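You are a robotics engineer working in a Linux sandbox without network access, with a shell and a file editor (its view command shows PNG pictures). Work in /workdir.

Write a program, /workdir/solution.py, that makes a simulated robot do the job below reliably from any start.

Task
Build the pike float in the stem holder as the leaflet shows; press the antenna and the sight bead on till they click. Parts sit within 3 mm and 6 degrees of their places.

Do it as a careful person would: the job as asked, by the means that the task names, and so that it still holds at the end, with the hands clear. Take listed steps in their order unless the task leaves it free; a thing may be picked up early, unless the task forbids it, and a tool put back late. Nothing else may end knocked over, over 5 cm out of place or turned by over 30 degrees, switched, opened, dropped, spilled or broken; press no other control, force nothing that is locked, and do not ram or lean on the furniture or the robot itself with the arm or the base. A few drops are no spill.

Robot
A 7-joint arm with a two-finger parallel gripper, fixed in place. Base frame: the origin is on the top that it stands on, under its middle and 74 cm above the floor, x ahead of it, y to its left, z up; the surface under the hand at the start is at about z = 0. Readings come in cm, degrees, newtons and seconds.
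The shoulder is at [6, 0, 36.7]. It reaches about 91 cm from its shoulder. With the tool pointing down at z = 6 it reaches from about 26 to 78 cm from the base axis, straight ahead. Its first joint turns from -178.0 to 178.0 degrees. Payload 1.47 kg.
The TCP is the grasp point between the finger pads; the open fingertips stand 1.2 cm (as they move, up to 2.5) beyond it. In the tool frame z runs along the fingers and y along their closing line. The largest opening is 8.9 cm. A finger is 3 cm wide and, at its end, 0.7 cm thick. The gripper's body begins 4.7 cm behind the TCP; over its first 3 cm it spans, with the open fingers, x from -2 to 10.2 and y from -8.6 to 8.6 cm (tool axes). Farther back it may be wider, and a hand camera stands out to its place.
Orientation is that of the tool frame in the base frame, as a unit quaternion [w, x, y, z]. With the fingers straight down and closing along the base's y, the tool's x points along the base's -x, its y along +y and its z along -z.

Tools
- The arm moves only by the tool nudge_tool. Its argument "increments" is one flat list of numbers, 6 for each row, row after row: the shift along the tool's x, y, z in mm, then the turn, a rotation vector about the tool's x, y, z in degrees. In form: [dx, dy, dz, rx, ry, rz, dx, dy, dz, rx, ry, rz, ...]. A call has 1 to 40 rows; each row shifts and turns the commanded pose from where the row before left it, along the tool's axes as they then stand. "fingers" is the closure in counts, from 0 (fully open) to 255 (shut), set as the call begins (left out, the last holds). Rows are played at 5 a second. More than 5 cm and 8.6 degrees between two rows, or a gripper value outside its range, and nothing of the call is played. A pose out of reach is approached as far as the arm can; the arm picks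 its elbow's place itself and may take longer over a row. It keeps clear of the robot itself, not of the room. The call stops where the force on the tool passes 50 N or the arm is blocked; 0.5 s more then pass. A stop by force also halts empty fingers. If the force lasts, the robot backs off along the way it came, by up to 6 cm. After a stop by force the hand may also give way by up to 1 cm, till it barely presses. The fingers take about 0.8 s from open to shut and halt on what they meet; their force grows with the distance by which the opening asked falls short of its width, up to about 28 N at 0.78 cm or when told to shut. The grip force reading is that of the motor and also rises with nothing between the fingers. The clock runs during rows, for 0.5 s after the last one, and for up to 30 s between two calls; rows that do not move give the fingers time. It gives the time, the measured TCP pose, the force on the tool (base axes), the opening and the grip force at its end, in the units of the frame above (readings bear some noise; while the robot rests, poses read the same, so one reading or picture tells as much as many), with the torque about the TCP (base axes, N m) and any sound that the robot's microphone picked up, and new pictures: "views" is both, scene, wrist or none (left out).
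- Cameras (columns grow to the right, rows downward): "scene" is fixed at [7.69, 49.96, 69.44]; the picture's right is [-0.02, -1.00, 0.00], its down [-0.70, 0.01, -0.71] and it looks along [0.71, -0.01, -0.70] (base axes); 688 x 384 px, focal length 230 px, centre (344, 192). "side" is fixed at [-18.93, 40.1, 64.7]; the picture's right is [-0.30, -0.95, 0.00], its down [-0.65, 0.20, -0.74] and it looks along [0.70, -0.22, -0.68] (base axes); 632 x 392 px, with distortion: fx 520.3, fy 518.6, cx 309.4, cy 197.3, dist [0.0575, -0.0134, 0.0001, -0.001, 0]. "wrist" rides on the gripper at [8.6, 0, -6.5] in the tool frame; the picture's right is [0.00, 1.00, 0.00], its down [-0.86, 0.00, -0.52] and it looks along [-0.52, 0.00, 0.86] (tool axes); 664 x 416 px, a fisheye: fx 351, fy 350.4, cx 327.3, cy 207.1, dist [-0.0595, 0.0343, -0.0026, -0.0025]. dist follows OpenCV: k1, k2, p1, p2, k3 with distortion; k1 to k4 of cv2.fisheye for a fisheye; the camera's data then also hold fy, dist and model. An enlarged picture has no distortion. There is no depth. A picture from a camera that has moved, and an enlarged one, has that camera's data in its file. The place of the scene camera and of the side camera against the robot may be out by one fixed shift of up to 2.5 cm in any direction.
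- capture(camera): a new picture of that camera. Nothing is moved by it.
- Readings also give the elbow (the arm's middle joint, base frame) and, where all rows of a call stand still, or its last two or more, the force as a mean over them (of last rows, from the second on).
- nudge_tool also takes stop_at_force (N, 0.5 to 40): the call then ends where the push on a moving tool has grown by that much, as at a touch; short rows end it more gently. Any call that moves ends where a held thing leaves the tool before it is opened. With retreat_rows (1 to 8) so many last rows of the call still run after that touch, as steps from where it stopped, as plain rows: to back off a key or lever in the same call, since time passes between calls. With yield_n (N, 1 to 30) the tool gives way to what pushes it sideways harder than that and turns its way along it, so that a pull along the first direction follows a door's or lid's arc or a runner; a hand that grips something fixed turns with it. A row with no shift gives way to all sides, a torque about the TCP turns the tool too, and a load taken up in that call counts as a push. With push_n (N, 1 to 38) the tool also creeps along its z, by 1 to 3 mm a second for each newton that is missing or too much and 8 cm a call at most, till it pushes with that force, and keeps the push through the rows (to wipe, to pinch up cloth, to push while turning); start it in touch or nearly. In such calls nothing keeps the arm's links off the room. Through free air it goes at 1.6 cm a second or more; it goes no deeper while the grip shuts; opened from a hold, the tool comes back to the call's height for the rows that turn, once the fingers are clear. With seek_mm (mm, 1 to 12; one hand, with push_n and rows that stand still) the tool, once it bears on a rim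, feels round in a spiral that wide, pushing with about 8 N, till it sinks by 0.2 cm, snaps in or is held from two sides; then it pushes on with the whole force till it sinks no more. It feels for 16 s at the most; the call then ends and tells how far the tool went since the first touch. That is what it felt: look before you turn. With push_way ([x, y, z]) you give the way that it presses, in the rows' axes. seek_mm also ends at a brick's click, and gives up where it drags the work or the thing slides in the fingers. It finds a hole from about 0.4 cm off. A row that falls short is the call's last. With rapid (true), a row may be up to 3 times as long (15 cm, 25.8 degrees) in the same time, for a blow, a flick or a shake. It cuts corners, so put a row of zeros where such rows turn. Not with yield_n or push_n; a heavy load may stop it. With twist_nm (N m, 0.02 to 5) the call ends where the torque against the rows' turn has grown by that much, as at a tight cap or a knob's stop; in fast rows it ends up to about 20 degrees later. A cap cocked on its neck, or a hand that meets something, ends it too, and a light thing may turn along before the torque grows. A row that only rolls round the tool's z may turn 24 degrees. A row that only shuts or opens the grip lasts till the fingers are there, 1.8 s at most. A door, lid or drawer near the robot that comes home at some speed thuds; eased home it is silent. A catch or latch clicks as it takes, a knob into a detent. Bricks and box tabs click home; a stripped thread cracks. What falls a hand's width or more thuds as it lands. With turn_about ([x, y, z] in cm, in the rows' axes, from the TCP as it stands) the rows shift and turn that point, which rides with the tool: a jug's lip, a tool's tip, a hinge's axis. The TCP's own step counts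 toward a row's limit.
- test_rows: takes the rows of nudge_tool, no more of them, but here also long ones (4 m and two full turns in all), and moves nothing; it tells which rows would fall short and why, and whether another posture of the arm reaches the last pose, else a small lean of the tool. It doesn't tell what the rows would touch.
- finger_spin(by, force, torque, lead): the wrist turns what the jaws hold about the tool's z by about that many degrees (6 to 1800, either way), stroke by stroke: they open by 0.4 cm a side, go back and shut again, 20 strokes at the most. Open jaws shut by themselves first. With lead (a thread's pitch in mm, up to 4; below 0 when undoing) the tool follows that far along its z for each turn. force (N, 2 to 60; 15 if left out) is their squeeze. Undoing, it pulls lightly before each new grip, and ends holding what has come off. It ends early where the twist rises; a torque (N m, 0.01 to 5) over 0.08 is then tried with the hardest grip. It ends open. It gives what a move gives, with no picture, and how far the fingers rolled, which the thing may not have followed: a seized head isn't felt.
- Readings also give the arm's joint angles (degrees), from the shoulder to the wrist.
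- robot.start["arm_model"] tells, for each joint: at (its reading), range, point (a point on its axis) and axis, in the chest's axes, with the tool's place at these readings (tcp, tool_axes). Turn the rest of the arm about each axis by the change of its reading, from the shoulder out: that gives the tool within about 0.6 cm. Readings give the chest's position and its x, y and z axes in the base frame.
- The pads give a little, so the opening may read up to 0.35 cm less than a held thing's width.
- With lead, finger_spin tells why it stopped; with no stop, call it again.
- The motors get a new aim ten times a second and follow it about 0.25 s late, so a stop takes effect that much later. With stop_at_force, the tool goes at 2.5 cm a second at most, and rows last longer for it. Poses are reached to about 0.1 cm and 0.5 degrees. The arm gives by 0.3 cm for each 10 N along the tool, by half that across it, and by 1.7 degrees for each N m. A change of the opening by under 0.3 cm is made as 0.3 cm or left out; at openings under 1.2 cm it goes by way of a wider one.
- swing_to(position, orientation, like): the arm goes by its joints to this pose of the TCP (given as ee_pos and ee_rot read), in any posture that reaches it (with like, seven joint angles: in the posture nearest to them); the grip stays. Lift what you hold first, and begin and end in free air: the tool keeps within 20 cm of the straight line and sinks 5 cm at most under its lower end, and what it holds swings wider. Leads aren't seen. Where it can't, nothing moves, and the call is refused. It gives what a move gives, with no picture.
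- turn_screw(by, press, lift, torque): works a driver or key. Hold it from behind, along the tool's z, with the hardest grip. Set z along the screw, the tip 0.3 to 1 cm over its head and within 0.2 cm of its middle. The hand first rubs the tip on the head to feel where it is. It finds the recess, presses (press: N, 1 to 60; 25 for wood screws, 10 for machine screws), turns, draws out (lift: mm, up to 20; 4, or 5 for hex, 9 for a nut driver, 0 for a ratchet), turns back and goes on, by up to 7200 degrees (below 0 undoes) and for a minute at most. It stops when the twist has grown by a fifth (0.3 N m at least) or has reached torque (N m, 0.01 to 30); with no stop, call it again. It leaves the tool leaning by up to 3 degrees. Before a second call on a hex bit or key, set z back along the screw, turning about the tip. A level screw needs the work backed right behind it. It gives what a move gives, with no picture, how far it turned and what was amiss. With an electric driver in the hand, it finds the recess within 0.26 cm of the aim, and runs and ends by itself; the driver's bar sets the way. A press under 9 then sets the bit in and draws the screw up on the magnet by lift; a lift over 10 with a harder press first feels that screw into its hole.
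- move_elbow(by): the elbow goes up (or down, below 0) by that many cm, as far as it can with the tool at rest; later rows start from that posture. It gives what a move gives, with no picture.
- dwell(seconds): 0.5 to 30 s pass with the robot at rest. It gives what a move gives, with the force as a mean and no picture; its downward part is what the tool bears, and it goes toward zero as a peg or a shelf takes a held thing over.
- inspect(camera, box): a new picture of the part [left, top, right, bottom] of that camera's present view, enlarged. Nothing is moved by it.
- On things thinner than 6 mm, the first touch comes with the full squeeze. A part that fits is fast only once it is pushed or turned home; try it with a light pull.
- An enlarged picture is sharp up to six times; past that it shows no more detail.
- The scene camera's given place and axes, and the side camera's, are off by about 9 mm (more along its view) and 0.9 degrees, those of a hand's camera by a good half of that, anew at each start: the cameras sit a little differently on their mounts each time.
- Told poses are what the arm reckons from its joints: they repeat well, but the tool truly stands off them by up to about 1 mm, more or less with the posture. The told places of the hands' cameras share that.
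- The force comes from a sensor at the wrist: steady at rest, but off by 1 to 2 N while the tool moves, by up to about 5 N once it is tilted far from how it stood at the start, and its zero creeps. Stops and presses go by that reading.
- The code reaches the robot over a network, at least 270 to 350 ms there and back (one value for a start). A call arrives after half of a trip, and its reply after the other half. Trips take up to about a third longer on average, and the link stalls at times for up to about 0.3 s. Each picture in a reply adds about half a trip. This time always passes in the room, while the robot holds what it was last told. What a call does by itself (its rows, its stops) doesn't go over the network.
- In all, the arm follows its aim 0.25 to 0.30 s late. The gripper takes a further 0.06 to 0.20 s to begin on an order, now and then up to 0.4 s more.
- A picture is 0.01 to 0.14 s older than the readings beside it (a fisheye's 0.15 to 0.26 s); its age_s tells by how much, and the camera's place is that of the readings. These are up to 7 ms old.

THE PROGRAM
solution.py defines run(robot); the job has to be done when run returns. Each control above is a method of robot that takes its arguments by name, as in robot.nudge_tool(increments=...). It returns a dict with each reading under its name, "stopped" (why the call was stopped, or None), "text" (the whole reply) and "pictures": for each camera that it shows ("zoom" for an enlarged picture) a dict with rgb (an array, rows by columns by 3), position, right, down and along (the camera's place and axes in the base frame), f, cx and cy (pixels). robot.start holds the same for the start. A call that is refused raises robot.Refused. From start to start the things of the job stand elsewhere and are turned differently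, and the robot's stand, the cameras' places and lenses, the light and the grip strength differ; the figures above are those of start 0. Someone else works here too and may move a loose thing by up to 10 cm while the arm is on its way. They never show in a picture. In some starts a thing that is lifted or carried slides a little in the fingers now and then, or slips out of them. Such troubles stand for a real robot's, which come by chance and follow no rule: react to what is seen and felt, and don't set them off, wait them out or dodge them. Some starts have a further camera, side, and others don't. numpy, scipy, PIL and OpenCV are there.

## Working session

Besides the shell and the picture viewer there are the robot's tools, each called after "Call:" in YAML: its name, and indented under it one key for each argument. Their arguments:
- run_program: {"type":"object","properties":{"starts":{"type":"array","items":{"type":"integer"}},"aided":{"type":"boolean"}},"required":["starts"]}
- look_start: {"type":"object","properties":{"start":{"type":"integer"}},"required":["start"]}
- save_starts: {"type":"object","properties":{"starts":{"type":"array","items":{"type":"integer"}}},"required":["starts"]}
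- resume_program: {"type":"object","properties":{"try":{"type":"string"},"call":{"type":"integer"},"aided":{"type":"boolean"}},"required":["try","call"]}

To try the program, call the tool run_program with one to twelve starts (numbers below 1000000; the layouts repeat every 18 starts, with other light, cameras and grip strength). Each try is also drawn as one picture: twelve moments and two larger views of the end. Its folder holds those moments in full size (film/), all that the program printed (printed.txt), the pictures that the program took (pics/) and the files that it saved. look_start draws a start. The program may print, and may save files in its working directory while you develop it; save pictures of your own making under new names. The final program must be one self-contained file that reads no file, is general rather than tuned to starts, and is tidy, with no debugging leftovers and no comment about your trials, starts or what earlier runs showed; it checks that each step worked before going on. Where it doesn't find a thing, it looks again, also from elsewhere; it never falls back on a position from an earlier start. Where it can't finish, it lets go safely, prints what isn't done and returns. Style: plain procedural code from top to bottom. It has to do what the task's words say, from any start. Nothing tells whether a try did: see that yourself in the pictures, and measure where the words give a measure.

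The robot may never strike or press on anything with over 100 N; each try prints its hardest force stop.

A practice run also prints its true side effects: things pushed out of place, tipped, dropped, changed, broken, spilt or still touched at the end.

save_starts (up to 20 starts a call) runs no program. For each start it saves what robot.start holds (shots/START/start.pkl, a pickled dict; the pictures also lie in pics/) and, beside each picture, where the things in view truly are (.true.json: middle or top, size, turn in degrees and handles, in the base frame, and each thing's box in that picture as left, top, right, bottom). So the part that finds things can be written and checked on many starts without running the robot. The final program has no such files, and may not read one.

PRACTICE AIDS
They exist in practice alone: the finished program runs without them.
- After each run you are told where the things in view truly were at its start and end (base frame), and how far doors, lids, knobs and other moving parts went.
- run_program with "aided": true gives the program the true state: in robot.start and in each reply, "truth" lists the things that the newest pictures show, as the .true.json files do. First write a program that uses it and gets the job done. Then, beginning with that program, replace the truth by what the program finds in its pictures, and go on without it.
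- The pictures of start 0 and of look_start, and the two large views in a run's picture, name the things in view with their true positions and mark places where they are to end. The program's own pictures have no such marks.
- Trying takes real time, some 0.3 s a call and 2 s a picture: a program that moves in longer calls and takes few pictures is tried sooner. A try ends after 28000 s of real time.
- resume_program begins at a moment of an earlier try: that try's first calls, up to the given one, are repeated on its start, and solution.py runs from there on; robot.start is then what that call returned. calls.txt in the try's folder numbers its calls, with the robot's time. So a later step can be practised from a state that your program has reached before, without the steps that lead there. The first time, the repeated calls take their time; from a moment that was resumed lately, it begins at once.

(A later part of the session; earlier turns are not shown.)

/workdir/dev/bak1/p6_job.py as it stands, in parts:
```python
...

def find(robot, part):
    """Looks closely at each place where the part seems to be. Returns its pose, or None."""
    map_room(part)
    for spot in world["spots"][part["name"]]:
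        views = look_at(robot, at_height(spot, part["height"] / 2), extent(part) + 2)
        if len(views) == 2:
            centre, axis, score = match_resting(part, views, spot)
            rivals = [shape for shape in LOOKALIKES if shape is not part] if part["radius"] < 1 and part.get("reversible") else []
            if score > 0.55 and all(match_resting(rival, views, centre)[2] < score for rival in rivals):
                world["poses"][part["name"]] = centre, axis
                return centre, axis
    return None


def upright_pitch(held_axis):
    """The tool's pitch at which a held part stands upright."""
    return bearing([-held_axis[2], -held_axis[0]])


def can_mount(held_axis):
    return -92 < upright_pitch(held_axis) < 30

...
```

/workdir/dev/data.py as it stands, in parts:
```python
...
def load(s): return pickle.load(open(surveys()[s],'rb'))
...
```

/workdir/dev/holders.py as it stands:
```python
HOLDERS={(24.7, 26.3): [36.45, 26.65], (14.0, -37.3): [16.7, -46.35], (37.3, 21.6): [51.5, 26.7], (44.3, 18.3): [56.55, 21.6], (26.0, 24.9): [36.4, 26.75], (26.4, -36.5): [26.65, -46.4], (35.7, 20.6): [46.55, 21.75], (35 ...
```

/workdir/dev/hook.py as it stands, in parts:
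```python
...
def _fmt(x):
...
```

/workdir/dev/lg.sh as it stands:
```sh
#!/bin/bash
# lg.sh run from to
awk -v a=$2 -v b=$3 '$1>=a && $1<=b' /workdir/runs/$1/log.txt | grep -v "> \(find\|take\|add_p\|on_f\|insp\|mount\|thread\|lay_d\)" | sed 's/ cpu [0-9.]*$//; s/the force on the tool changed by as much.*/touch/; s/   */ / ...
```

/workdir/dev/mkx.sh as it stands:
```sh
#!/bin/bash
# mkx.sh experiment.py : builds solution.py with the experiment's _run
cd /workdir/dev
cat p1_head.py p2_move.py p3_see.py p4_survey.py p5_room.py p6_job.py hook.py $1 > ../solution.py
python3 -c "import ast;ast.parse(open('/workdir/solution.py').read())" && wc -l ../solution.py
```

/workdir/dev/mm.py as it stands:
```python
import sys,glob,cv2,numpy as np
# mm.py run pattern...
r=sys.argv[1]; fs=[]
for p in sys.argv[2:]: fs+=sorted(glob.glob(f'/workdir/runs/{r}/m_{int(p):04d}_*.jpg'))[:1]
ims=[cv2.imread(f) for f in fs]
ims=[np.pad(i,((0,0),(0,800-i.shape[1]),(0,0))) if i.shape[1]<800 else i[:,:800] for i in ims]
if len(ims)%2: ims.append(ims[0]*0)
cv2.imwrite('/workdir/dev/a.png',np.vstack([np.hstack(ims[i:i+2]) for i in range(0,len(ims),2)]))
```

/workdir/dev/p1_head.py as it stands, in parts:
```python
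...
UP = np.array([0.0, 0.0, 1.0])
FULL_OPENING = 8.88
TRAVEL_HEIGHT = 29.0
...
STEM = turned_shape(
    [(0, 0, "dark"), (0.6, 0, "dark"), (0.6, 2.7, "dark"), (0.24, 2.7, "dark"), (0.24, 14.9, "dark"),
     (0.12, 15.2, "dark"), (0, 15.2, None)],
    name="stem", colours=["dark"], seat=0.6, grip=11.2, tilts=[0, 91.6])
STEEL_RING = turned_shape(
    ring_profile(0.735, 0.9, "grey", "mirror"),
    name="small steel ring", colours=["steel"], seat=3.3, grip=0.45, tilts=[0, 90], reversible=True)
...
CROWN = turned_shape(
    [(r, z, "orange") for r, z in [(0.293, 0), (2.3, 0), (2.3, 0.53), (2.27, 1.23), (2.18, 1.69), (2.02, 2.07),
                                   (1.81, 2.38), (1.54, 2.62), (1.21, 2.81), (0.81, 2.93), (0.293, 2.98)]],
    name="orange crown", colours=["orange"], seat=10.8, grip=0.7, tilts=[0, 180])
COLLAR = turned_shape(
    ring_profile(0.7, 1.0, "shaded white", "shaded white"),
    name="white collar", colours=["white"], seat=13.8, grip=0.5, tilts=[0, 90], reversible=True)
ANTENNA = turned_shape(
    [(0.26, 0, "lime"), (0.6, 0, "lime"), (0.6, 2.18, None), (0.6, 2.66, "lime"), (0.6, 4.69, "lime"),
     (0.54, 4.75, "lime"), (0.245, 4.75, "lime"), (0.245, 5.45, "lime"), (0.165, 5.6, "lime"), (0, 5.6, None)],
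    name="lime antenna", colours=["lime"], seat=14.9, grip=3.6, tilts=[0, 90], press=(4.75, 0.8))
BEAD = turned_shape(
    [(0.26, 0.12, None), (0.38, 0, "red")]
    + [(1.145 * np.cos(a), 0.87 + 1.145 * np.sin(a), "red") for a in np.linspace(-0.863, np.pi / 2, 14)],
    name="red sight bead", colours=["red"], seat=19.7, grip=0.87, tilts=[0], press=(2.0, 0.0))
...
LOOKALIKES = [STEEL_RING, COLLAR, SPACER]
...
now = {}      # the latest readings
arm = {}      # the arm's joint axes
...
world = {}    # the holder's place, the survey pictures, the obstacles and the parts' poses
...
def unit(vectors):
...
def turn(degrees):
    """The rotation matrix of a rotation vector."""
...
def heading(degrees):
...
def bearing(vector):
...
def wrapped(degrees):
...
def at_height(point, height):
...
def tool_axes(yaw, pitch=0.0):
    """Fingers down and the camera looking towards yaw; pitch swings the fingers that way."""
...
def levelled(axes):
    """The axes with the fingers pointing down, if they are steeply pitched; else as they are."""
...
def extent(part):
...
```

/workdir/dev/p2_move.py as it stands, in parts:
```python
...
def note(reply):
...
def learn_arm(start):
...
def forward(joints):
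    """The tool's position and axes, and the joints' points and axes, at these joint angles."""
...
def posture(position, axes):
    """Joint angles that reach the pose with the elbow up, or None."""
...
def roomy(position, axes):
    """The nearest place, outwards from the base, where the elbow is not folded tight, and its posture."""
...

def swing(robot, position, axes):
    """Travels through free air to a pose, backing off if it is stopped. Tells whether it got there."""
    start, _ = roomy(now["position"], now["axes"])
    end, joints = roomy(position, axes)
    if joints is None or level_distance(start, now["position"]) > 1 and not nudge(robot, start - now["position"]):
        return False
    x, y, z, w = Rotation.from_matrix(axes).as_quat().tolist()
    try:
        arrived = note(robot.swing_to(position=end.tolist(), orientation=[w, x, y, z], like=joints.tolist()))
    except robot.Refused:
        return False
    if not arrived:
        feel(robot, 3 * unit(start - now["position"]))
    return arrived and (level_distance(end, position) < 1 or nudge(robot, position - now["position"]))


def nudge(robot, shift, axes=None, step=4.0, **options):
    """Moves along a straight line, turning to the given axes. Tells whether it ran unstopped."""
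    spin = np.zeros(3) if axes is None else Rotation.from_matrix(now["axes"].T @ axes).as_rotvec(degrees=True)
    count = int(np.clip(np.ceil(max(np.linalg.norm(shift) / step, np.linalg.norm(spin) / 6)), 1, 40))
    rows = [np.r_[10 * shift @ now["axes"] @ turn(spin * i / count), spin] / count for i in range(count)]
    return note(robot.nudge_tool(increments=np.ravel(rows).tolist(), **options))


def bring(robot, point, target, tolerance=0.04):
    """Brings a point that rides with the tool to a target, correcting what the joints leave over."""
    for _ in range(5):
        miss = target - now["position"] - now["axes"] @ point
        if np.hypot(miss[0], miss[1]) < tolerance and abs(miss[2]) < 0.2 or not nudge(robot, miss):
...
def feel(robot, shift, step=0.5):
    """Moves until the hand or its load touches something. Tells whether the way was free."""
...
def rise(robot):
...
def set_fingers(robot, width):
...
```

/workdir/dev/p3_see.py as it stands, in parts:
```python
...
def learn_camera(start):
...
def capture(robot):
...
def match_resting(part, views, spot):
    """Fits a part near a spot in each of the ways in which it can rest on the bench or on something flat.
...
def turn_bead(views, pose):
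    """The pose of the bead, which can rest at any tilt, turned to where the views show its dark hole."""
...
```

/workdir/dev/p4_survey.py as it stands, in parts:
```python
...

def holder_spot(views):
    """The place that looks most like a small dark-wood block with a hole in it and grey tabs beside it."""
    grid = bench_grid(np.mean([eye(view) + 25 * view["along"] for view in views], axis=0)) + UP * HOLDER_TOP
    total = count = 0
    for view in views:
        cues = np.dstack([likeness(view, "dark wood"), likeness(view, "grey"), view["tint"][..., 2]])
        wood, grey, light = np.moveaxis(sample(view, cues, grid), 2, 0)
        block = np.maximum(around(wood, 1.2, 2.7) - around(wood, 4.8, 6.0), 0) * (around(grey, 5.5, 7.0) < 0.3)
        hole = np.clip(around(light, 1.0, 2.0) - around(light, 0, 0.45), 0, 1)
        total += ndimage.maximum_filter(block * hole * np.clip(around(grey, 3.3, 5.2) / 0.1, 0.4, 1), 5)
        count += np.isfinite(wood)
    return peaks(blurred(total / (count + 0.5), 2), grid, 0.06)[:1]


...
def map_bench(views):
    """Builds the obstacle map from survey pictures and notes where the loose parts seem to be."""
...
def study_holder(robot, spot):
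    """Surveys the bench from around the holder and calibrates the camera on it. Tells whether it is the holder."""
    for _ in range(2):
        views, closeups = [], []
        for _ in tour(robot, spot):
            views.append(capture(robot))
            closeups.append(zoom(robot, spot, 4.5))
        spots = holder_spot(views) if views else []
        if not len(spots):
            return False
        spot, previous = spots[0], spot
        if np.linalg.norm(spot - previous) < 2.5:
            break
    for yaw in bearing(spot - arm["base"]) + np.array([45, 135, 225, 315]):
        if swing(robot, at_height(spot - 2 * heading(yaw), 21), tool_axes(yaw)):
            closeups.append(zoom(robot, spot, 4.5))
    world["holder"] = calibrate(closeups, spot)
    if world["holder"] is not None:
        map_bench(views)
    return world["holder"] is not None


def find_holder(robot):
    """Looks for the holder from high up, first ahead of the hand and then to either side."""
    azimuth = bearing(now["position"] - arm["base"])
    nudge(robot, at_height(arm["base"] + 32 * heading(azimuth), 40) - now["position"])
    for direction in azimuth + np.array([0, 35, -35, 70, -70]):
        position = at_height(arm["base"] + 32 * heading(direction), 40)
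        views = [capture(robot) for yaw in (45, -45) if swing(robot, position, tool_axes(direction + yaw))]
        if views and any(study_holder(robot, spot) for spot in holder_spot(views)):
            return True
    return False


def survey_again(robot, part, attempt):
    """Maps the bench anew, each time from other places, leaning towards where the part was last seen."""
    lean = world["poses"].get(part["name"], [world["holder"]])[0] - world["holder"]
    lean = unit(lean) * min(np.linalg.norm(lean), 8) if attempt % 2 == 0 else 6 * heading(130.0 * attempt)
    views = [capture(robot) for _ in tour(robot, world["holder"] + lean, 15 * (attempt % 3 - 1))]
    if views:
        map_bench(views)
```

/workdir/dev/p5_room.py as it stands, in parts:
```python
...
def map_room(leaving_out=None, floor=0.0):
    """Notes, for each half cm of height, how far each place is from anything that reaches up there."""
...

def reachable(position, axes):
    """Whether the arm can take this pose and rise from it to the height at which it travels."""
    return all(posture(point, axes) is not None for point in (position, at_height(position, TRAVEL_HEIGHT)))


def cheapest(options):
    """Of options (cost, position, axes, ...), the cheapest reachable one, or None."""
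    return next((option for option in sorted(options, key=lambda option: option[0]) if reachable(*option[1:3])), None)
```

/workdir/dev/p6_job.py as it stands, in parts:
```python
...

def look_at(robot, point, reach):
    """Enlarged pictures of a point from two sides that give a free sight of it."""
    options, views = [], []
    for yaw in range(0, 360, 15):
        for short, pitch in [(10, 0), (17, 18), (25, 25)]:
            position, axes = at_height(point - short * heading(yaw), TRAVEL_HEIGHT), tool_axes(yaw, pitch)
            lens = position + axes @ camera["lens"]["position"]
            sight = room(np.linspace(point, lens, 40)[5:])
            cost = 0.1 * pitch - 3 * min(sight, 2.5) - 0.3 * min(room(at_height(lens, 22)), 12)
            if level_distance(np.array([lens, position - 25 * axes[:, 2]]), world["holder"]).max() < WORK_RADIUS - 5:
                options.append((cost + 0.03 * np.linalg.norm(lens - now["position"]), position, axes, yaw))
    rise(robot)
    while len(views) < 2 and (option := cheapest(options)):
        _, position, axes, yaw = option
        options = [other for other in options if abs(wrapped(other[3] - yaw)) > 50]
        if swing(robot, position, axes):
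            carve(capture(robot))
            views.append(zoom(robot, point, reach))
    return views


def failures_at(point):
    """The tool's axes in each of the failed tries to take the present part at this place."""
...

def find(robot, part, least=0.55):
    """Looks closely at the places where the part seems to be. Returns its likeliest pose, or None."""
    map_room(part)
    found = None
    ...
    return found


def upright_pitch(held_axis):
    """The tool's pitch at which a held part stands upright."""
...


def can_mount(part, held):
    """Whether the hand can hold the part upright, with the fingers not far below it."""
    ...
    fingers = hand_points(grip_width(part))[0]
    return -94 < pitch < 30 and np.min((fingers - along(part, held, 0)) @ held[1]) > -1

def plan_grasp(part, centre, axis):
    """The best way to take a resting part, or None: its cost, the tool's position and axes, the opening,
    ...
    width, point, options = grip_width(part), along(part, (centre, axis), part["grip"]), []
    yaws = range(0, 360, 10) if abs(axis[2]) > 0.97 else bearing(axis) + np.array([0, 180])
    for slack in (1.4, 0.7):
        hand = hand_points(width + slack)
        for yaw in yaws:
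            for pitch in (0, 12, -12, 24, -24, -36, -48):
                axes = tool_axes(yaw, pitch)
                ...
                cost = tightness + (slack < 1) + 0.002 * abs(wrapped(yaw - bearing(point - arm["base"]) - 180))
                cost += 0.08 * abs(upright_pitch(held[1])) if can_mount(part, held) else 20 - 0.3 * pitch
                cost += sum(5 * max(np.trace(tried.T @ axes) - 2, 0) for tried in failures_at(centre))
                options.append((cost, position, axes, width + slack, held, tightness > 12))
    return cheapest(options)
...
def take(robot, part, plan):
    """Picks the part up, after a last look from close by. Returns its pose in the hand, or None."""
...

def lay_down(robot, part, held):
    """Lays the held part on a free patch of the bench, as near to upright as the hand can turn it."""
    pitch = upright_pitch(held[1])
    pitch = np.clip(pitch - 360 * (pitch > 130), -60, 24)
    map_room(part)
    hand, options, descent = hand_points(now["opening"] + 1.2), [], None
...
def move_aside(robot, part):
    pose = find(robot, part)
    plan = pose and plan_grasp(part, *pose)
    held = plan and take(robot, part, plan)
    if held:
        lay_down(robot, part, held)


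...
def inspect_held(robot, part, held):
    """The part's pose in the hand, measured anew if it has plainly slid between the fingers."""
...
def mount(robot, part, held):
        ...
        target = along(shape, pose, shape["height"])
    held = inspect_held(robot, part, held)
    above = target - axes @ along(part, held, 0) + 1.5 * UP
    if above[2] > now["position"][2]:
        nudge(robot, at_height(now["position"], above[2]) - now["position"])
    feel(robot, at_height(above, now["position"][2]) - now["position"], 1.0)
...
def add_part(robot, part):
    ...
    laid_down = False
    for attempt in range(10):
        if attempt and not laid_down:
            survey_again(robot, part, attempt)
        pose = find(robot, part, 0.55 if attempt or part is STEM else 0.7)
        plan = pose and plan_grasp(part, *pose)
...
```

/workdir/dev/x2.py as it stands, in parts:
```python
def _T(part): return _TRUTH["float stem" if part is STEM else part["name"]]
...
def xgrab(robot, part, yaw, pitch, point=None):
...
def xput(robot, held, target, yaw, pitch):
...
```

```bash
cd /workdir/dev; python3 - <<'E'
def sub(f,a,b):
    s=open(f).read(); assert s.count(a)==1,(f,a,s.count(a)); open(f,'w').write(s.replace(a,b))
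def between(f,a,b,new):
    s=open(f).read(); i=s.index(a); j=s.index(b,i+1); open(f,'w').write(s[:i]+new+s[j:])
between('p2_move.py','def swing(','def nudge(','''def swing(robot, position, axes):
    """Travels through free air to a pose, backing off if it is stopped. Tells whether it got there.

    The long way is made with the fingers pointing down and the elbow not folded tight.
    """
    start, _ = roomy(now["position"], levelled(now["axes"]))
    end, joints = roomy(position, levelled(axes))
    if joints is None or not adjust(robot, start, levelled(now["axes"])):
        return False
    x, y, z, w = Rotation.from_matrix(levelled(axes)).as_quat().tolist()
    try:
        arrived = note(robot.swing_to(position=end.tolist(), orientation=[w, x, y, z], like=joints.tolist()))
    except robot.Refused:
        return False
    if not arrived:
        feel(robot, 3 * unit(start - now["position"]))
    return arrived and adjust(robot, position, axes)


def adjust(robot, position, axes):
    """Goes straight to a pose unless the tool is about there already. Tells whether it is there."""
    def there():
        return np.linalg.norm(position - now["position"]) < 1 and np.trace(axes.T @ now["axes"]) > 2.998

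    return there() or nudge(robot, position - now["position"], axes) and there()


''')
between('p5_room.py','def reachable(','def cheapest(','''def reachable(position, axes):
    """Whether the arm can come down to this pose from the height at which it travels, no joint flipping over."""
    above = at_height(position, TRAVEL_HEIGHT)
    postures = [posture(position, axes), posture(above, axes), roomy(above, levelled(axes))[1]]
    return all(joints is not None for joints in postures) and np.ptp(postures, axis=0).max() < 170


''')
f='p4_survey.py'
sub(f,'def holder_spot(views):','def holder_spot(views, least):')
sub(f,'grid, 0.06)[:1]','grid, least)[:1]')
sub(f,'holder_spot(views) if views','holder_spot(views, 0.13) if views')
sub(f,'''    if world["holder"] is not None:
        map_bench(views)
    return world["holder"] is not None
''','''    if world["holder"] is None:
        return False
    world.pop("board", None)
    map_bench(views)
    return sum(part["name"] in world["poses"] for part in (CROWN, ANTENNA, BEAD)) > 1
''')
between(f,'def find_holder(','def survey_again(','''def find_holder(robot):
    """Looks for the holder from high up, first where the scene camera is aimed and then to either side."""
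    scene = robot.start["pictures"]["scene"]
    aim = np.array(scene["position"]) - np.array(scene["along"]) * scene["position"][2] / scene["along"][2]
    outwards = unit(at_height(now["position"] - arm["base"], 0))
    nudge(robot, at_height(arm["base"] + 32 * outwards, 40) - now["position"])
    for least in (0.1, 0.05):
        for direction in bearing(aim - arm["base"]) + np.array([0, 30, -30, 60, -60]):
            position = at_height(arm["base"] + 32 * heading(direction), 40)
            views = [capture(robot) for yaw in (45, -45) if swing(robot, position, tool_axes(direction + yaw))]
            if views and any(study_holder(robot, spot) for spot in holder_spot(views, least)):
                return True
    return False


''')
f='p6_job.py'
sub(f,'''def look_at(robot, point, reach):
    """Enlarged pictures of a point from two sides that give a free sight of it."""''','''def look_at(robot, point, reach, count=2):
    """Enlarged pictures of a point from different sides that give a free sight of it."""''')
sub(f,'while len(views) < 2 and','while len(views) < count and')
sub(f,'abs(wrapped(other[3] - yaw)) > 50]','abs(wrapped(other[3] - yaw)) > 35 + 10 * count]')
between(f,'def find(','def upright_pitch(','''def find(robot, part):
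    """Looks closely at the places where the part seems to be. Returns its likeliest pose, or None."""
    map_room(part)
    found, least = None, 0.6 if part.get("reversible") else 0.42
    enough = least + 0.15
    for spot in world["spots"][part["name"]]:
        views = look_at(robot, at_height(spot, min(part["height"] / 2, 5)), extent(part) + 2.5, 4 if part is BEAD else 2)
        if len(views) < 2:
            continue
        centre, axis, score = match_resting(part, views, spot)
        rivals = [shape for shape in LOOKALIKES if shape is not part] if part is STEEL_RING or part is COLLAR else []
        trust = score - 0.07 * len(failures_at(centre))
        if trust > least and all(match_resting(rival, views, centre)[2] < score for rival in rivals):
            least, found = trust, turn_bead(views, (centre, axis)) if part is BEAD else (centre, axis)
            world["poses"][part["name"]] = found
            if trust > enough:
                break
    return found


''')
sub(f,'return -94 < pitch < 30 and np.min(','return -94 < pitch < 30 and abs(held[1][1]) < 0.25 and np.min(')
sub(f,'''    yaws = range(0, 360, 10) if abs(axis[2]) > 0.97 else bearing(axis) + np.array([0, 180])
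''','''    yaws = bearing(axis) + np.arange(0, 360, 10 if abs(axis[2]) > 0.97 or part is BEAD else 180)
''')
sub(f,'(0, 12, -12, 24, -24, -36, -48)','(0, 12, -12, 24, -24, 34, -36, -48)')
sub(f,'''else 20 - 0.3 * pitch
''','''else 20 - 0.3 * pitch
                cost += 20 * abs(held[1][1])
''')
sub(f,'''def lay_down(robot, part, held):
    """Lays the held part on a free patch of the bench, as near to upright as the hand can turn it."""
    pitch = upright_pitch(held[1])
    pitch = np.clip(pitch - 360 * (pitch > 130), -60, 24)
''','''def laying_pitch(part, held):
    """The tool's pitch that brings the held part as near to upright as the bench allows."""
    pitch = wrapped(upright_pitch(held[1]) + 50) - 50
    return np.clip(pitch, -94 if part is CROWN and pitch < -105 else -60, 24)


def lay_down(robot, part, held, pitch):
    """Lays the held part on a free patch of the bench."""
''')
sub(f,'''    if held:
        lay_down(robot, part, held)
''','''    if held:
        lay_down(robot, part, held, laying_pitch(part, held))
''')
sub(f,'''    held = inspect_held(robot, part, held)
''','''    held = inspect_held(robot, part, held)
    axes = turn(np.degrees(np.cross(axes @ held[1], UP))) @ axes
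    adjust(robot, now["position"], axes)
''')
sub(f,'''    for attempt in range(10):''','''    for attempt in range(14):''')
sub(f,'find(robot, part, 0.55 if attempt or part is STEM else 0.7)','find(robot, part)')
sub(f,'''            lay_down(robot, part, held)
        elif''','''            hole_unseen = part is BEAD and pose[1][2] > 0.99
            lay_down(robot, part, held, -60 if hole_unseen else laying_pitch(part, held))
        elif''')
E
cat > x3.py <<'E'

exec(open("/workdir/dev/x2.py").read().split("def _run")[0]) if False else None
E
python3 - <<'E'
s=open('/workdir/dev/x2.py').read().split('def _run')[0]
s+='''
def _run(robot):
    f = robot.start["ee_pos"][0]
    note(robot.start); learn_arm(robot.start); learn_camera(robot.start); world["built"] = 0
    if not find_holder(robot): return
    S = np.array([4.0, -54.0, 0]); world["failures"] = []
    part = BEAD if abs(f - 40.73) < 1 else CROWN
    for k in range(4):
        t = _T(part)
        grip = None if part is BEAD else at_height(t["centre"], 0.7 if t["tilt"] < 30 else 2.3)
        held = xgrab(robot, part, 90, 24, grip); xput(robot, held, S + (1.1 if part is BEAD else 2.3) * UP, 90, -60 + 9 * k * (part is BEAD))
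        note(robot.dwell(seconds=2)); rise(robot); set_fingers(robot, FULL_OPENING); capture(robot)
        for n in range(6):
            t = _T(part); print(k, n, t["centre"], t["tilt"])
            if t["tilt"] < 5: break
            world["spots"][part["name"]] = [np.array(t["centre"])] if n == 0 else world["spots"][part["name"]]
            pose = find(robot, part)
            if not pose:
                survey_again(robot, part, n); pose = find(robot, part)
            plan = pose and plan_grasp(part, *pose)
            held = plan and take(robot, part, plan)
            if held:
                print("   est tilt %.0f" % np.degrees(np.arccos(pose[1][2])), _fmt(plan[2]), "mountable", can_mount(part, held), "lay at %.0f" % laying_pitch(part, held))
                lay_down(robot, part, held, laying_pitch(part, held)); note(robot.dwell(seconds=1)); capture(robot)
'''
open('/workdir/dev/x3.py','w').write(s)
E
./mkx.sh x3.py
```

```text
1315 ../solution.py
```

Call:
run_program:
  starts: [1,19]
  aided: true

```text
start 1: the program ran to its end; ended at 1081 s after 448 calls; force stops 0; side effects: none; picture: runs/021_start1/film.png
truly, at the start (base frame, cm): float stem middle [14.0, -37.3, 8.6], turned -90.0 degrees; small steel ring middle [9.9, -62.4, 0.5], turned 29.0 degrees; large brass ring middle [27.2, -64.1, 0.5], turned -70.0 degrees; balsa belly middle [4.7, -28.6, 2.4], turned -129.0 degrees; black band middle [-0.7, -41.7, 0.5], turned 50.0 degrees; orange crown middle [23.6, -50.1, 1.5], turned -84.0 degrees; white collar middle [2.9, -29.8, 0.5], turned 77.0 degrees; lime antenna middle [30.0, -37.4, 3.8], turned -90.0 degrees; red sight bead middle [21.0, -61.4, 1.0], turned 62.0 degrees; sinker mould leaflet middle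 [48.1, -4.0, 13.3], turned -90.0 degrees; pike float leaflet middle [47.5, -51.6, 13.3], turned -88.0 degrees; thumb nut middle [20.7, -24.8, 0.8], turned -90.0 degrees; thumb nut middle [20.7, -18.5, 0.8], turned -90.0 degrees; peg board middle [22.3, -37.3, 1.7], turned -90.0 degrees; mould top middle [28.7, -4.0, 0.8], turned -90.0 degrees; steel spacer middle [13.2, -24.5, 0.5], turned -90.0 degrees
truly, at the end (base frame, cm): float stem middle [14.0, -37.3, 8.6], turned -90.0 degrees; small steel ring middle [9.9, -62.4, 0.5], turned 29.0 degrees; large brass ring middle [27.2, -64.1, 0.5], turned -70.0 degrees; balsa belly middle [4.7, -28.6, 2.4], turned -129.0 degrees; black band middle [-0.7, -41.7, 0.5], turned 50.0 degrees; orange crown middle [23.6, -50.1, 1.5], turned -84.0 degrees; white collar middle [2.9, -29.8, 0.5], turned 77.0 degrees; lime antenna middle [30.0, -37.4, 3.8], turned -90.0 degrees; red sight bead middle [-3.5, -52.2, 1.0], turned -91.0 degrees; peg board middle [22.3, -37.3, 1.7], turned -90.0 degrees; stock red and navy float middle [-43.3, -64.8, 30.2], turned -59.0 degrees; steel spacer middle [13.2, -24.5, 0.5], turned -90.0 degrees; stock red and navy float middle [-42.5, -67.4, 30.2], turned 68.0 degrees; stock red and navy float middle [-45.3, -64.9, 31.2], turned -158.0 degrees; stock red and navy float middle [-44.9, -65.8, 30.2], turned 116.0 degrees; blue-lidded stock jar middle [-45.0, -65.7, 37.1], turned 90.0 degrees
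0 0 [3.7, -52.8, 1.0] 123
71 take failed red sight bead
0 1 [3.7, -52.8, 1.0] 123
87 take failed red sight bead
0 2 [3.7, -52.8, 1.0] 123
   est tilt 125 R(yaw -102 pitch 24.0) mountable False lay at -60
0 3 [-7.1, -52.5, 1.0] 0
1 0 [4.1, -52.8, 0.9] 142
   est tilt 144 R(yaw -120 pitch 24.0) mountable False lay at -60
1 1 [-9.0, -53.1, 0.9] 146
   est tilt 148 R(yaw -151 pitch 34.0) mountable False lay at -60
1 2 [-8.2, -52.1, 0.9] 157
   est tilt 158 R(yaw -180 pitch 34.0) mountable False lay at -60
1 3 [-7.0, -52.0, 1.0] 107
   est tilt 109 R(yaw -187 pitch 34.0) mountable False lay at -60
1 4 [-7.2, -52.3, 0.9] 157
   est tilt 158 R(yaw -190 pitch 34.0) mountable False lay at -60
1 5 [-4.7, -52.8, 1.0] 0
2 0 [3.4, -53.2, 1.1] 102
   est tilt 103 R(yaw -110 pitch 34.0) mountable False lay at -60
2 1 [-6.5, -52.5, 1.0] 0
3 0 [4.5, -51.2, 0.9] 142
   est tilt 144 R(yaw 70 pitch 34.0) mountable False lay at -60
3 1 [-8.3, -51.8, 1.0] 107
   est tilt 109 R(yaw -199 pitch 34.0) mountable False lay at -60
3 2 [-3.5, -52.2, 1.0] 0
built 0 calls 448 clock 1080.1 cpu 62

start 19: the program ran to its end; ended at 1971 s after 752 calls; force stops 0; side effects: pike crown on the floor; picture: runs/021_start19/film.png
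truly, at the start (base frame, cm): float stem middle [14.0, -37.3, 8.6], turned -90.0 degrees; small steel ring middle [9.9, -62.4, 0.5], turned 29.0 degrees; large brass ring middle [27.1, -64.1, 0.5], turned -70.0 degrees; balsa belly middle [4.7, -28.6, 2.4], turned -129.0 degrees; black band middle [-0.7, -41.7, 0.5], turned 50.0 degrees; orange crown middle [23.6, -50.1, 1.5], turned -84.0 degrees; white collar middle [2.8, -29.8, 0.5], turned 77.0 degrees; lime antenna middle [30.0, -37.4, 3.8], turned -90.0 degrees; red sight bead middle [21.0, -61.4, 1.0], turned 62.0 degrees; peg board middle [22.2, -37.3, 1.7], turned -90.0 degrees; steel spacer middle [13.2, -24.5, 0.5], turned -90.0 degrees; thumb nut middle [20.7, -24.8, 0.8], turned -90.0 degrees; steel spacer middle [13.2, -19.0, 0.5], turned -90.0 degrees
truly, at the end (base frame, cm): float stem middle [14.0, -37.3, 8.6], turned -90.0 degrees; small steel ring middle [10.0, -62.4, 0.5], turned 29.0 degrees; large brass ring middle [27.1, -64.1, 0.5], turned -70.0 degrees; balsa belly middle [7.0, -30.4, 1.8], turned -129.0 degrees; black band middle [-0.8, -41.6, 0.5], turned 50.0 degrees; orange crown middle [-20.6, -86.8, -72.5], turned -97.0 degrees; white collar middle [2.8, -29.8, 0.5], turned 77.0 degrees; lime antenna middle [30.0, -37.4, 3.8], turned -90.0 degrees; red sight bead middle [21.0, -61.4, 1.0], turned 62.0 degrees; pike float leaflet middle [47.5, -51.7, 13.3], turned -88.0 degrees; peg board middle [22.2, -37.3, 1.7], turned -90.0 degrees; thumb nut middle [20.7, -24.8, 0.8], turned -90.0 degrees
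0 0 [4.4, -49.2, 1.7] 154
69 take failed orange crown
0 1 [4.4, -49.2, 1.7] 154
84 take failed orange crown
0 2 [4.4, -49.2, 1.7] 154
   est tilt 180 R(yaw 33 pitch 34.0) mountable False lay at -94
0 3 [-16.9, -35.5, 1.5] 180
122 find failed orange crown
   est tilt 180 R(yaw -186 pitch 34.0) mountable False lay at -94
0 4 [-14.1, -39.0, 1.5] 180
176 find failed orange crown
   est tilt 180 R(yaw -164 pitch 34.0) mountable False lay at -94
0 5 [-17.4, -49.7, 2.1] 113
227 find failed orange crown
   est tilt 180 R(yaw -185 pitch 34.0) mountable False lay at -94
1 0 [2.9, -57.3, 1.5] 180
297 take failed orange crown
1 1 [2.9, -57.3, 1.5] 180
   est tilt 180 R(yaw -182 pitch 34.0) mountable False lay at -94
1 2 [3.0, -69.0, 1.5] 180
331 find failed orange crown
   est tilt 180 R(yaw -179 pitch 34.0) mountable False lay at -94
1 3 [2.4, -74.2, 2.1] 116
381 find failed orange crown
   est tilt 180 R(yaw -160 pitch 34.0) mountable False lay at -94
1 4 [2.1, -69.0, 1.5] 180
436 find failed orange crown
   est tilt 180 R(yaw -181 pitch 34.0) mountable False lay at -94
1 5 [4.3, -71.1, 1.5] 180
491 find failed orange crown
   est tilt 180 R(yaw -172 pitch 34.0) mountable False lay at -94
2 0 [12.0, -62.0, 2.1] 15
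   est tilt 0 R(yaw -270 pitch -0.0) mountable True lay at 0
2 1 [-10.5, -49.3, 1.5] 0
3 0 [4.1, -50.0, 1.5] 180
   est tilt 180 R(yaw 32 pitch 34.0) mountable False lay at -94
3 1 [-13.8, -46.9, 1.5] 180
642 find failed orange crown
672 take failed orange crown
3 2 [-13.8, -46.9, 1.5] 180
686 take failed orange crown
3 3 [-13.8, -46.9, 1.5] 180
   est tilt 180 R(yaw -132 pitch 34.0) mountable False lay at -94
3 4 [-20.6, -86.8, -72.5] 180
720 find failed orange crown
736 find failed orange crown
3 5 [-20.6, -86.8, -72.5] 180
736 find failed orange crown
752 find failed orange crown
built 0 calls 752 clock 1970.2 cpu 293
```

```bash
cd /workdir/dev; ./lg.sh 021_start1 58 100 150 | grep -v "swing" | head -48; echo; ./lg.sh 021_start19 56 67 150 | grep -v swing;  ./lg.sh 021_start19 286 296 150 | grep -v swing; ./lg.sh 021_start19 661 670 150 | grep -v swing
```

```text
 67 152.8 < match red sight bead ([ 3.76 -52.81 1.25], [ 0. -0. 1.], 0.83) TRUE [3.7, -52.8, 1.0] tilt 123
 67 152.8 < find ([ 3.75 -52.69 1.02], [-0.11 0.81 -0.58]) TRUE [3.7, -52.8, 1.0] tilt 123
 67 152.8 < plan_grasp red sight bead (11.75, [ 3.78 -52.96 3.12], R(yaw -262 pitch 34.0), 3.68, ([ 0.95 -0. 1.89], [-0.35 0. 0.94]), False) TRUE [3.7
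 68 157.3 - nudge [1.1, -62.44, 29.01] F [0.2, -0.2, -0.3] op 3.68 
 69 158.6 - nudge [1.1, -62.44, 29.01] F [0.3, -0.2, -0.3] op 4.87 
 70 160.7 - nudge [1.11, -62.46, 32.05] F [0.5, -0.1, -1.0] op 4.87 
 71 162.3 - nudge [1.11, -62.46, 32.02] F [0.3, -0.1, -0.7] op 8.87 
 71 162.3 < take None TRUE [3.7, -52.8, 1.0] tilt 123
 83 180.1 < match red sight bead ([ 3.76 -52.81 1.25], [-0. 0. 1.], 0.83) TRUE [3.7, -52.8, 1.0] tilt 123
 83 180.1 < find ([ 3.75 -52.7 1.02], [-0.12 0.8 -0.58]) TRUE [3.7, -52.8, 1.0] tilt 123
 83 180.1 < plan_grasp red sight bead (16.75, [ 3.79 -52.96 3.12], R(yaw -262 pitch 34.0), 3.68, ([0.95 0. 1.89], [-0.35 -0. 0.94]), False) TRUE [3.7,
 84 184.3 - nudge [6.32, -43.1, 29.02] F [0.0, 0.1, -0.4] op 3.71 
 85 185.8 - nudge [6.33, -43.09, 29.02] F [0.0, 0.1, -0.4] op 4.93 
 86 188.1 - nudge [6.27, -43.12, 32.03] F [0.1, -0.2, -0.6] op 4.93 
 87 189.7 - nudge [6.27, -43.13, 32.03] F [0.1, -0.1, -0.5] op 8.87 
 87 189.7 < take None TRUE [3.7, -52.8, 1.0] tilt 123
 99 207.6 < match red sight bead ([ 3.76 -52.83 1.23], [-0. -0. 1.], 0.83) TRUE [3.7, -52.8, 1.0] tilt 123
 99 207.6 < find ([ 3.74 -52.71 1. ], [-0.11 0.81 -0.58]) TRUE [3.7, -52.8, 1.0] tilt 123
 99 207.6 < plan_grasp red sight bead (18.73, [ 3.72 -53.01 3.1 ], R(yaw -102 pitch 24.0), 3.68, ([ 1.13 -0.04 1.8 ], [ 0.94 -0.28 0.21]), False) TRUE
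 100 211.8 - nudge [1.14, -62.47, 28.98] F [0.4, 0.0, -0.4] op 3.77 

 61 146.6 < match orange crown ([ 4.41 -49.93 1.5 ], [ 0. -0. -1.], 0.94) TRUE [4.4, -49.2, 1.7] tilt 154
 61 146.6 < find ([ 4.41 -49.93 1.5 ], [ 0. -0. -1.]) TRUE [4.4, -49.2, 1.7] tilt 154
 61 146.6 < plan_grasp orange crown (11.03, [ 4.4 -50.59 3.28], R(yaw 89 pitch 34.0), 5.99, ([ 0.44 -0. 1.85], [ 0.56 -0. 0.83]), False) TRUE [4.4, -4
 62 150.6 - nudge [9.39, -40.53, 28.98] F [0.4, 0.3, 0.4] op 5.99 
 64 163.4 - nudge [4.31, -54.59, 9.11] F [0.6, 0.2, 0.2] op 5.99 
 65 163.4 < match orange crown ([ 4.4 -49.84 1.5 ], [ 0. -0. -1.], 0.29) TRUE [4.4, -49.2, 1.7] tilt 154
 66 165.8 - nudge [4.31, -54.59, 9.12] F [0.5, 0.1, 0.2] op 7.2 
 67 168.1 - nudge [4.26, -56.28, 11.65] F [0.5, 0.3, 0.2] op 7.2 
 287 742.6 - nudge [3.57, -49.75, 29.0] F [0.3, 0.3, 0.5] op 8.87 ['hardest press of base, trunk or arm so far: 51 N', 'stops so far: 1']
 293 754.9 < match orange crown ([ 2.9 -57.22 1.52], [ 0. -0. -1.], 0.97) TRUE [2.9, -57.3, 1.5] tilt 180
 293 754.9 < find ([ 2.9 -57.22 1.52], [ 0. -0. -1.]) TRUE [2.9, -57.3, 1.5] tilt 180
 293 754.9 < plan_grasp orange crown (11.13, [ 2.38 -57.63 3.29], R(yaw 39 pitch 34.0), 5.99, ([ 0.44 -0. 1.85], [ 0.56 -0. 0.83]), False) TRUE [2.9, 
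 294 758.9 - nudge [-4.17, -50.27, 29.0] F [0.5, 0.5, 0.1] op 5.96 ['hardest press of base, trunk or arm so far: 51 N', 'stops so far: 1']
 295 760.4 - nudge [-4.17, -50.28, 29.0] F [0.4, 0.0, 0.2] op 7.16 ['hardest press of base, trunk or arm so far: 51 N', 'stops so far: 1']
 296 762.5 - nudge [-4.18, -50.25, 32.05] F [0.5, 0.5, 0.3] op 7.16 ['hardest press of base, trunk or arm so far: 51 N', 'stops so far: 1']
 664 1757.0 < match orange crown ([-13.75 -46.89 1.57], [ 0. -0. -1.], 1.00) TRUE [-13.8, -46.9, 1.5] tilt 180
 664 1757.0 < find ([-13.75 -46.89 1.57], [ 0. -0. -1.]) TRUE [-13.8, -46.9, 1.5] tilt 180
 664 1757.0 < plan_grasp orange crown (10.86, [-13.67 -47.55 3.35], R(yaw -263 pitch 34.0), 5.99, ([ 0.44 -0. 1.85], [ 0.56 -0. 0.83]), False) TRUE [-
 665 1760.9 - nudge [-8.71, -55.5, 28.96] F [0.5, 0.9, -0.6] op 5.99 ['hardest press of base, trunk or arm so far: 51 N', 'stops so far: 2']
 667 1771.9 - nudge [-13.2, -51.48, 9.11] F [0.5, 0.8, -0.7] op 5.99 ['hardest press of base, trunk or arm so far: 51 N', 'stops so far: 2']
 668 1771.9 < match orange crown ([-13.79 -46.9 1.57], [ 0. -0. -1.], 0.29) TRUE [-13.8, -46.9, 1.5] tilt 180
 669 1774.2 - nudge [-13.19, -51.49, 9.15] F [0.6, 0.8, -0.6] op 7.2 ['hardest press of base, trunk or arm so far: 51 N', 'stops so far: 2']
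 670 1776.5 - nudge [-12.98, -53.18, 11.56] F [0.7, 0.5, -0.8] op 7.2 ['hardest press of base, trunk or arm so far: 51 N', 'stops so far: 2']
```

```bash
cd /workdir/dev; ./lg.sh 021_start1 68 69 190; ./lg.sh 021_start1 84 85 190; grep -n "STOP\|REFUSED" ../runs/021_start19/log.txt ../runs/021_start1/log.txt | grep -v "changed by as much" | cut -c1-260 | head -20; ./lg.sh 021_start19 294 295 150; python3 mm.py 021_start19 65 668
```

```text
 68 157.3 - nudge [1.1, -62.44, 29.01] F [0.2, -0.2, -0.3] op 3.68 
 69 158.6 - nudge [1.1, -62.44, 29.01] F [0.3, -0.2, -0.3] op 4.87 
 84 184.3 - nudge [6.32, -43.1, 29.02] F [0.0, 0.1, -0.4] op 3.71 
 85 185.8 - nudge [6.33, -43.09, 29.02] F [0.0, 0.1, -0.4] op 4.93 
../runs/021_start19/log.txt:352: 280  727.1 - nudge [3.48, -52.23, 3.27] F [0.8, 0.2, -0.1] op 4.48 STOP stopped in row 12: the arm was blocked (forearm on something outside); the commanded pose  ['the forearm leant on something, up to 52 N', 'hardest press of
../runs/021_start19/log.txt:457: 364  951.5   REFUSED swing_to it found no way there; nothing moved
../runs/021_start19/log.txt:528: 419 1106.4   REFUSED swing_to it found no way there; nothing moved
../runs/021_start19/log.txt:599: 474 1259.0   REFUSED swing_to it found no way there; nothing moved
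../runs/021_start19/log.txt:667: 526 1410.5   REFUSED swing_to it found no way there; nothing moved
../runs/021_start19/log.txt:679: 538 1454.2 - nudge [9.97, -61.8, 6.52] F [0.5, 0.7, -0.5] op 6.19 STOP stopped in row 36: the arm was blocked; the commanded pose is now the measured one ['the wrist leant on something, up to 26 N', 'hardest press of base, trun
 294 758.9 - nudge [-4.17, -50.27, 29.0] F [0.5, 0.5, 0.1] op 5.96 ['hardest press of base, trunk or arm so far: 51 N', 'stops so far: 1']
 295 760.4 - nudge [-4.17, -50.28, 29.0] F [0.4, 0.0, 0.2] op 7.16 ['hardest press of base, trunk or arm so far: 51 N', 'stops so far: 1']
```

View /workdir/dev/a.png

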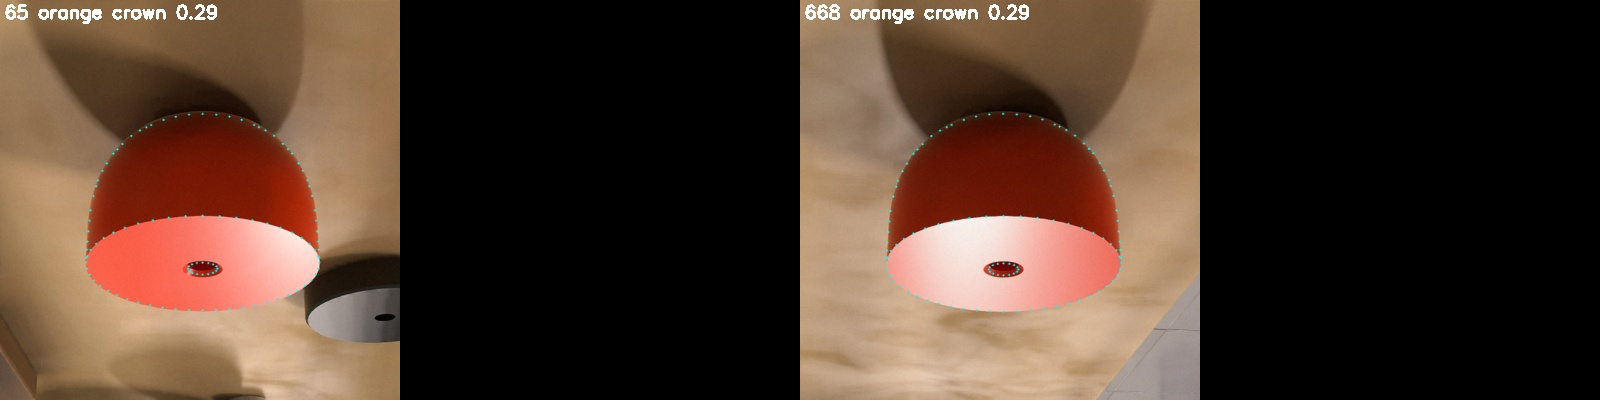

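```bash
cd /workdir/dev; ./lg.sh 021_start19 272 283 170; ./lg.sh 021_start19 523 541 170 | grep -v "match\|plan"; ls ../runs/021_start19; sed -n '280,281p' ../runs/021_start19/calls.txt | cut -c1-300
```

```text
 272 699.4 - nudge [-6.14, -51.75, 29.04] F [0.3, 0.1, 0.1] op 6.19 
 273 703.1 - swing [-13.37, -44.93, 29.02] F [0.5, 0.3, 0.0] op 6.19 
 274 712.4 - nudge [-13.43, -44.92, 8.38] F [0.1, 0.4, -0.1] op 6.19 
 275 715.3 - nudge [-13.41, -42.85, 4.01] F [0.2, 0.6, 0.4] op 6.19 
 276 717.4 - nudge [-13.4, -42.88, 3.98] F [0.4, 0.4, 0.5] op 4.48 
 277 718.7 - nudge [-13.37, -42.77, 9.96] F [0.7, 0.4, -0.1] op 4.48 
 278 722.6 - nudge [3.95, -52.42, 8.34] F [0.8, 0.1, 0.0] op 4.48 
 279 723.9 - nudge [4.04, -52.4, 4.14] F [0.5, 0.1, -0.2] op 4.48 
 280 727.1 - nudge [3.48, -52.23, 3.27] F [0.8, 0.2, -0.1] op 4.48 STOP stopped in row 12: the arm was blocked (forearm on something outside); the commanded pose ['the fo
 281 728.7 - nudge [3.51, -52.28, 3.29] F [0.6, 0.2, 0.1] op 5.69 ['the forearm leant on something, up to 11 N', 'hardest press of base, trunk or arm so far: 51 N', 'stop
 282 730.8 - nudge [3.55, -49.63, 4.81] F [0.4, 0.5, 0.0] op 5.69 ['the forearm leant on something, up to 7 N', 'hardest press of base, trunk or arm so far: 51 N', 'stops
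 283 733.7 - dwell [3.55, -49.72, 4.79] F [0.7, 0.4, 0.1] op 5.69 ['hardest press of base, trunk or arm so far: 51 N', 'stops so far: 1']
 524 1406.9 - nudge [4.87, -70.96, 7.2] F [0.5, 0.9, -0.8] op 4.52 ['hardest press of base, trunk or arm so far: 51 N', 'stops so far: 1']
 524 1406.9 < take ([ 0.35 -0. 1.9 ], [0.56 0. 0.83]) TRUE [4.3, -71.0, 5.5] tilt 180
 524 1406.9 inhand err [ 0.13 -0.04 -0.17] tilt 180 est 180
 525 1410.5 - nudge [4.86, -70.97, 28.97] F [0.4, 0.5, -0.1] op 4.52 ['hardest press of base, trunk or arm so far: 51 N', 'stops so far: 1']
 526 1410.5 REFUSED swing_to it found no way there; nothing moved
 527 1415.1 - swing [0.83, -62.85, 29.03] F [0.2, 0.6, -0.4] op 4.52 ['hardest press of base, trunk or arm so far: 51 N', 'stops so far: 1']
 528 1419.2 - nudge [0.75, -62.84, 29.03] F [0.9, 0.6, -0.8] op 4.52 ['hardest press of base, trunk or arm so far: 51 N', 'stops so far: 1']
 529 1427.1 - nudge [0.72, -62.76, 11.84] F [0.6, 0.9, -0.6] op 4.52 ['hardest press of base, trunk or arm so far: 51 N', 'stops so far: 1']
 530 1430.9 - nudge [0.72, -62.74, 10.43] F [0.8, 0.6, -0.8] op 4.52 ['hardest press of base, trunk or arm so far: 51 N', 'stops so far: 1']
 531 1432.4 - nudge [0.72, -62.73, 10.43] F [0.6, 0.5, -0.6] op 5.69 ['heard: thud', 'hardest press of base, trunk or arm so far: 51 N', 'stops so far: 1']
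 532 1434.8 - nudge [-0.9, -60.15, 10.2] F [0.8, 0.9, -0.6] op 5.69 ['hardest press of base, trunk or arm so far: 51 N', 'stops so far: 1']
 533 1436.9 - nudge [-0.77, -60.06, 29.04] F [0.4, 1.2, -0.5] op 5.69 ['hardest press of base, trunk or arm so far: 51 N', 'stops so far: 1']
 534 1438.5 - nudge [-0.78, -60.07, 28.99] F [0.7, 0.8, -0.5] op 8.87 ['hardest press of base, trunk or arm so far: 51 N', 'stops so far: 1']
 534 1438.5 < lay_down None TRUE [12.0, -62.0, 2.1] tilt 15
 535 1440.4 - dwell [-0.78, -60.07, 28.99] F [0.6, 1.2, -0.6] op 8.87 ['hardest press of base, trunk or arm so far: 51 N', 'stops so far: 1']
 537 1443.0 - nudge [-0.78, -60.07, 28.99] F [0.8, 0.9, -0.4] op 6.19 ['hardest press of base, trunk or arm so far: 51 N', 'stops so far: 1']
 538 1454.2 - nudge [9.97, -61.8, 6.52] F [0.5, 0.7, -0.5] op 6.19 STOP stopped in row 36: the arm was blocked; the commanded pose is now the measured one ['the wrist lea
 539 1456.0 - nudge [9.91, -61.74, 6.53] F [0.7, 1.0, -0.6] op 0.0 ['the wrist leant on something, up to 11 N', 'hardest press of base, trunk or arm so far: 51 N', 'stops
 540 1457.4 - nudge [9.94, -61.71, 12.51] F [1.1, 1.1, -0.5] op 0.0 ['hardest press of base, trunk or arm so far: 51 N', 'stops so far: 2']
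 541 1459.9 - nudge [2.28, -56.22, 12.82] F [0.7, 1.1, -0.9] op 0.0 ['hardest press of base, trunk or arm so far: 51 N', 'stops so far: 2']
calls.txt
film
film.png
log.txt
m_0061_001.jpg
m_0065_002.jpg
m_0076_003.jpg
m_0080_004.jpg
m_0090_005.jpg
m_0094_006.jpg
m_0103_007.jpg
m_0122_008.jpg
m_0144_009.jpg
m_0148_010.jpg
m_0157_011.jpg
m_0176_012.jpg
m_0198_013.jpg
m_0202_014.jpg
m_0208_015.jpg
m_0227_016.jpg
m_0249_017.jpg
m_0253_018.jpg
m_0258_019.jpg
m_0293_020.jpg
m_0303_021.jpg
m_0307_022.jpg
m_0312_023.jpg
m_0331_024.jpg
m_0353_025.jpg
m_0357_026.jpg
m_0361_027.jpg
m_0381_028.jpg
m_0403_029.jpg
m_0407_030.jpg
m_0416_031.jpg
m_0436_032.jpg
m_0458_033.jpg
m_0462_034.jpg
m_0471_035.jpg
m_0491_036.jpg
m_0513_037.jpg
m_0517_038.jpg
m_0523_039.jpg
m_0560_040.jpg
m_0564_041.jpg
m_0573_042.jpg
m_0610_043.jpg
m_0614_044.jpg
m_0623_045.jpg
m_0642_046.jpg
m_0664_047.jpg
m_0668_048.jpg
m_0678_049.jpg
m_0682_050.jpg
m_0692_051.jpg
m_0696_052.jpg
m_0701_053.jpg
m_0720_054.jpg
pics
printed.txt
solution.py
views.pkl
280 727.1 s nudge_tool
281 728.7 s nudge_tool
```

```bash
cd /workdir/dev; cat > t33.py <<'E'
exec(open('off.py').read())
s0=pickle.load(open('/workdir/shots/19/start.pkl','rb'))
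note(s0); learn_arm(s0)
print(arm['limits'].T)
for pos,ax in [(np.array([3.48,-52.23,3.27]),tool_axes(90,-60)),(np.array([3.48,-52.23,3.27]),tool_axes(90,0)),(np.array([3.48,-52.23,3.27]),tool_axes(0,-60)),(np.array([3.48,-52.23,3.27]),tool_axes(30,-60)),(np.array([3.48,-42.23,3.27]),tool_axes(-60,-60)),(np.array([9.97,-61.8,6.52]),tool_axes(124,-94))]:
    j=posture(pos,ax)
    print(j)
    if j is None: continue
    tcp,tool,P,A=forward(j)
    print(np.c_[P,(P-tcp)@tool,A][3:])
E
python3 t33.py; ls ../runs/021_start19/film
```

```text
[[-175. -116. -175.   -3. -175.  -95. -175.]
 [ 175.  118.  175.  181.  175.  178.  175.]]
[-94.95  65.39   0.   130.06  -4.44 -75.4   -1.36]
[[  3.51 -28.71  44.11  23.61  -0.03 -40.79   1.    -0.09  -0.  ]
 [  3.66 -27.06   9.03  -7.6   -0.18 -24.68   0.02   0.27  -0.96]
 [  3.66 -27.06   9.03  -7.6   -0.18 -24.68   1.    -0.01   0.02]
 [  3.47 -39.26  10.76  -0.     0.01 -14.98  -0.    -0.87  -0.5 ]]
[-92.77  40.46   0.   114.14   0.01  25.4   -2.77]
[[  4.89 -22.97  55.57 -29.26  -1.41 -52.3    1.    -0.05  -0.  ]
 [  3.85 -44.64  27.95  -7.59  -0.36 -24.68  -0.02  -0.43  -0.9 ]
 [  3.85 -44.64  27.95  -7.59  -0.36 -24.68   1.    -0.05   0.  ]
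 [  3.47 -52.23  18.25  -0.     0.01 -14.98  -0.    -0.    -1.  ]]
[-72.27  58.24   0.    92.93 -60.21  71.89 151.1 ]
[[ 14.43 -26.35  47.64  32.95  25.88 -31.67   0.95   0.3   -0.  ]
 [ 21.53 -48.55  21.37   6.65   3.68 -24.68   0.15  -0.46  -0.88]
 [ 21.53 -48.55  21.37   6.65   3.68 -24.68   0.24   0.88  -0.42]
 [ 16.45 -52.22  10.76  -0.     0.01 -14.98  -0.87  -0.    -0.5 ]]
[-74.23  48.17   0.   114.88 -93.94  57.3  160.38]
[[ 12.88 -24.37  52.31  31.44  19.42 -43.64   0.96   0.27  -0.  ]
 [ 17.61 -41.11  21.81   7.15   2.56 -24.68   0.08  -0.28  -0.96]
 [ 17.61 -41.11  21.81   7.15   2.56 -24.68  -0.33   0.9   -0.29]
 [ 14.71 -45.74  10.76  -0.     0.01 -14.98  -0.75  -0.43  -0.5 ]]
[-82.01  67.49   0.    72.1  -19.13  98.03 165.8 ]
[[ 10.04 -28.79  43.05  38.63  12.4  -12.65   0.99   0.14  -0.  ]
 [ 13.95 -56.62  21.99   7.36   1.87 -24.68   0.09  -0.64  -0.76]
 [ 13.95 -56.62  21.99   7.36   1.87 -24.68   0.9    0.38  -0.21]
 [  9.97 -53.46  10.76  -0.     0.01 -14.98  -0.43   0.75  -0.5 ]]
None
00_0s.png
01_59s.png
02_124s.png
03_194s.png
04_281s.png
05_456s.png
06_663s.png
07_967s.png
08_1135s.png
09_1439s.png
10_1680s.png
11_1971s.png
```

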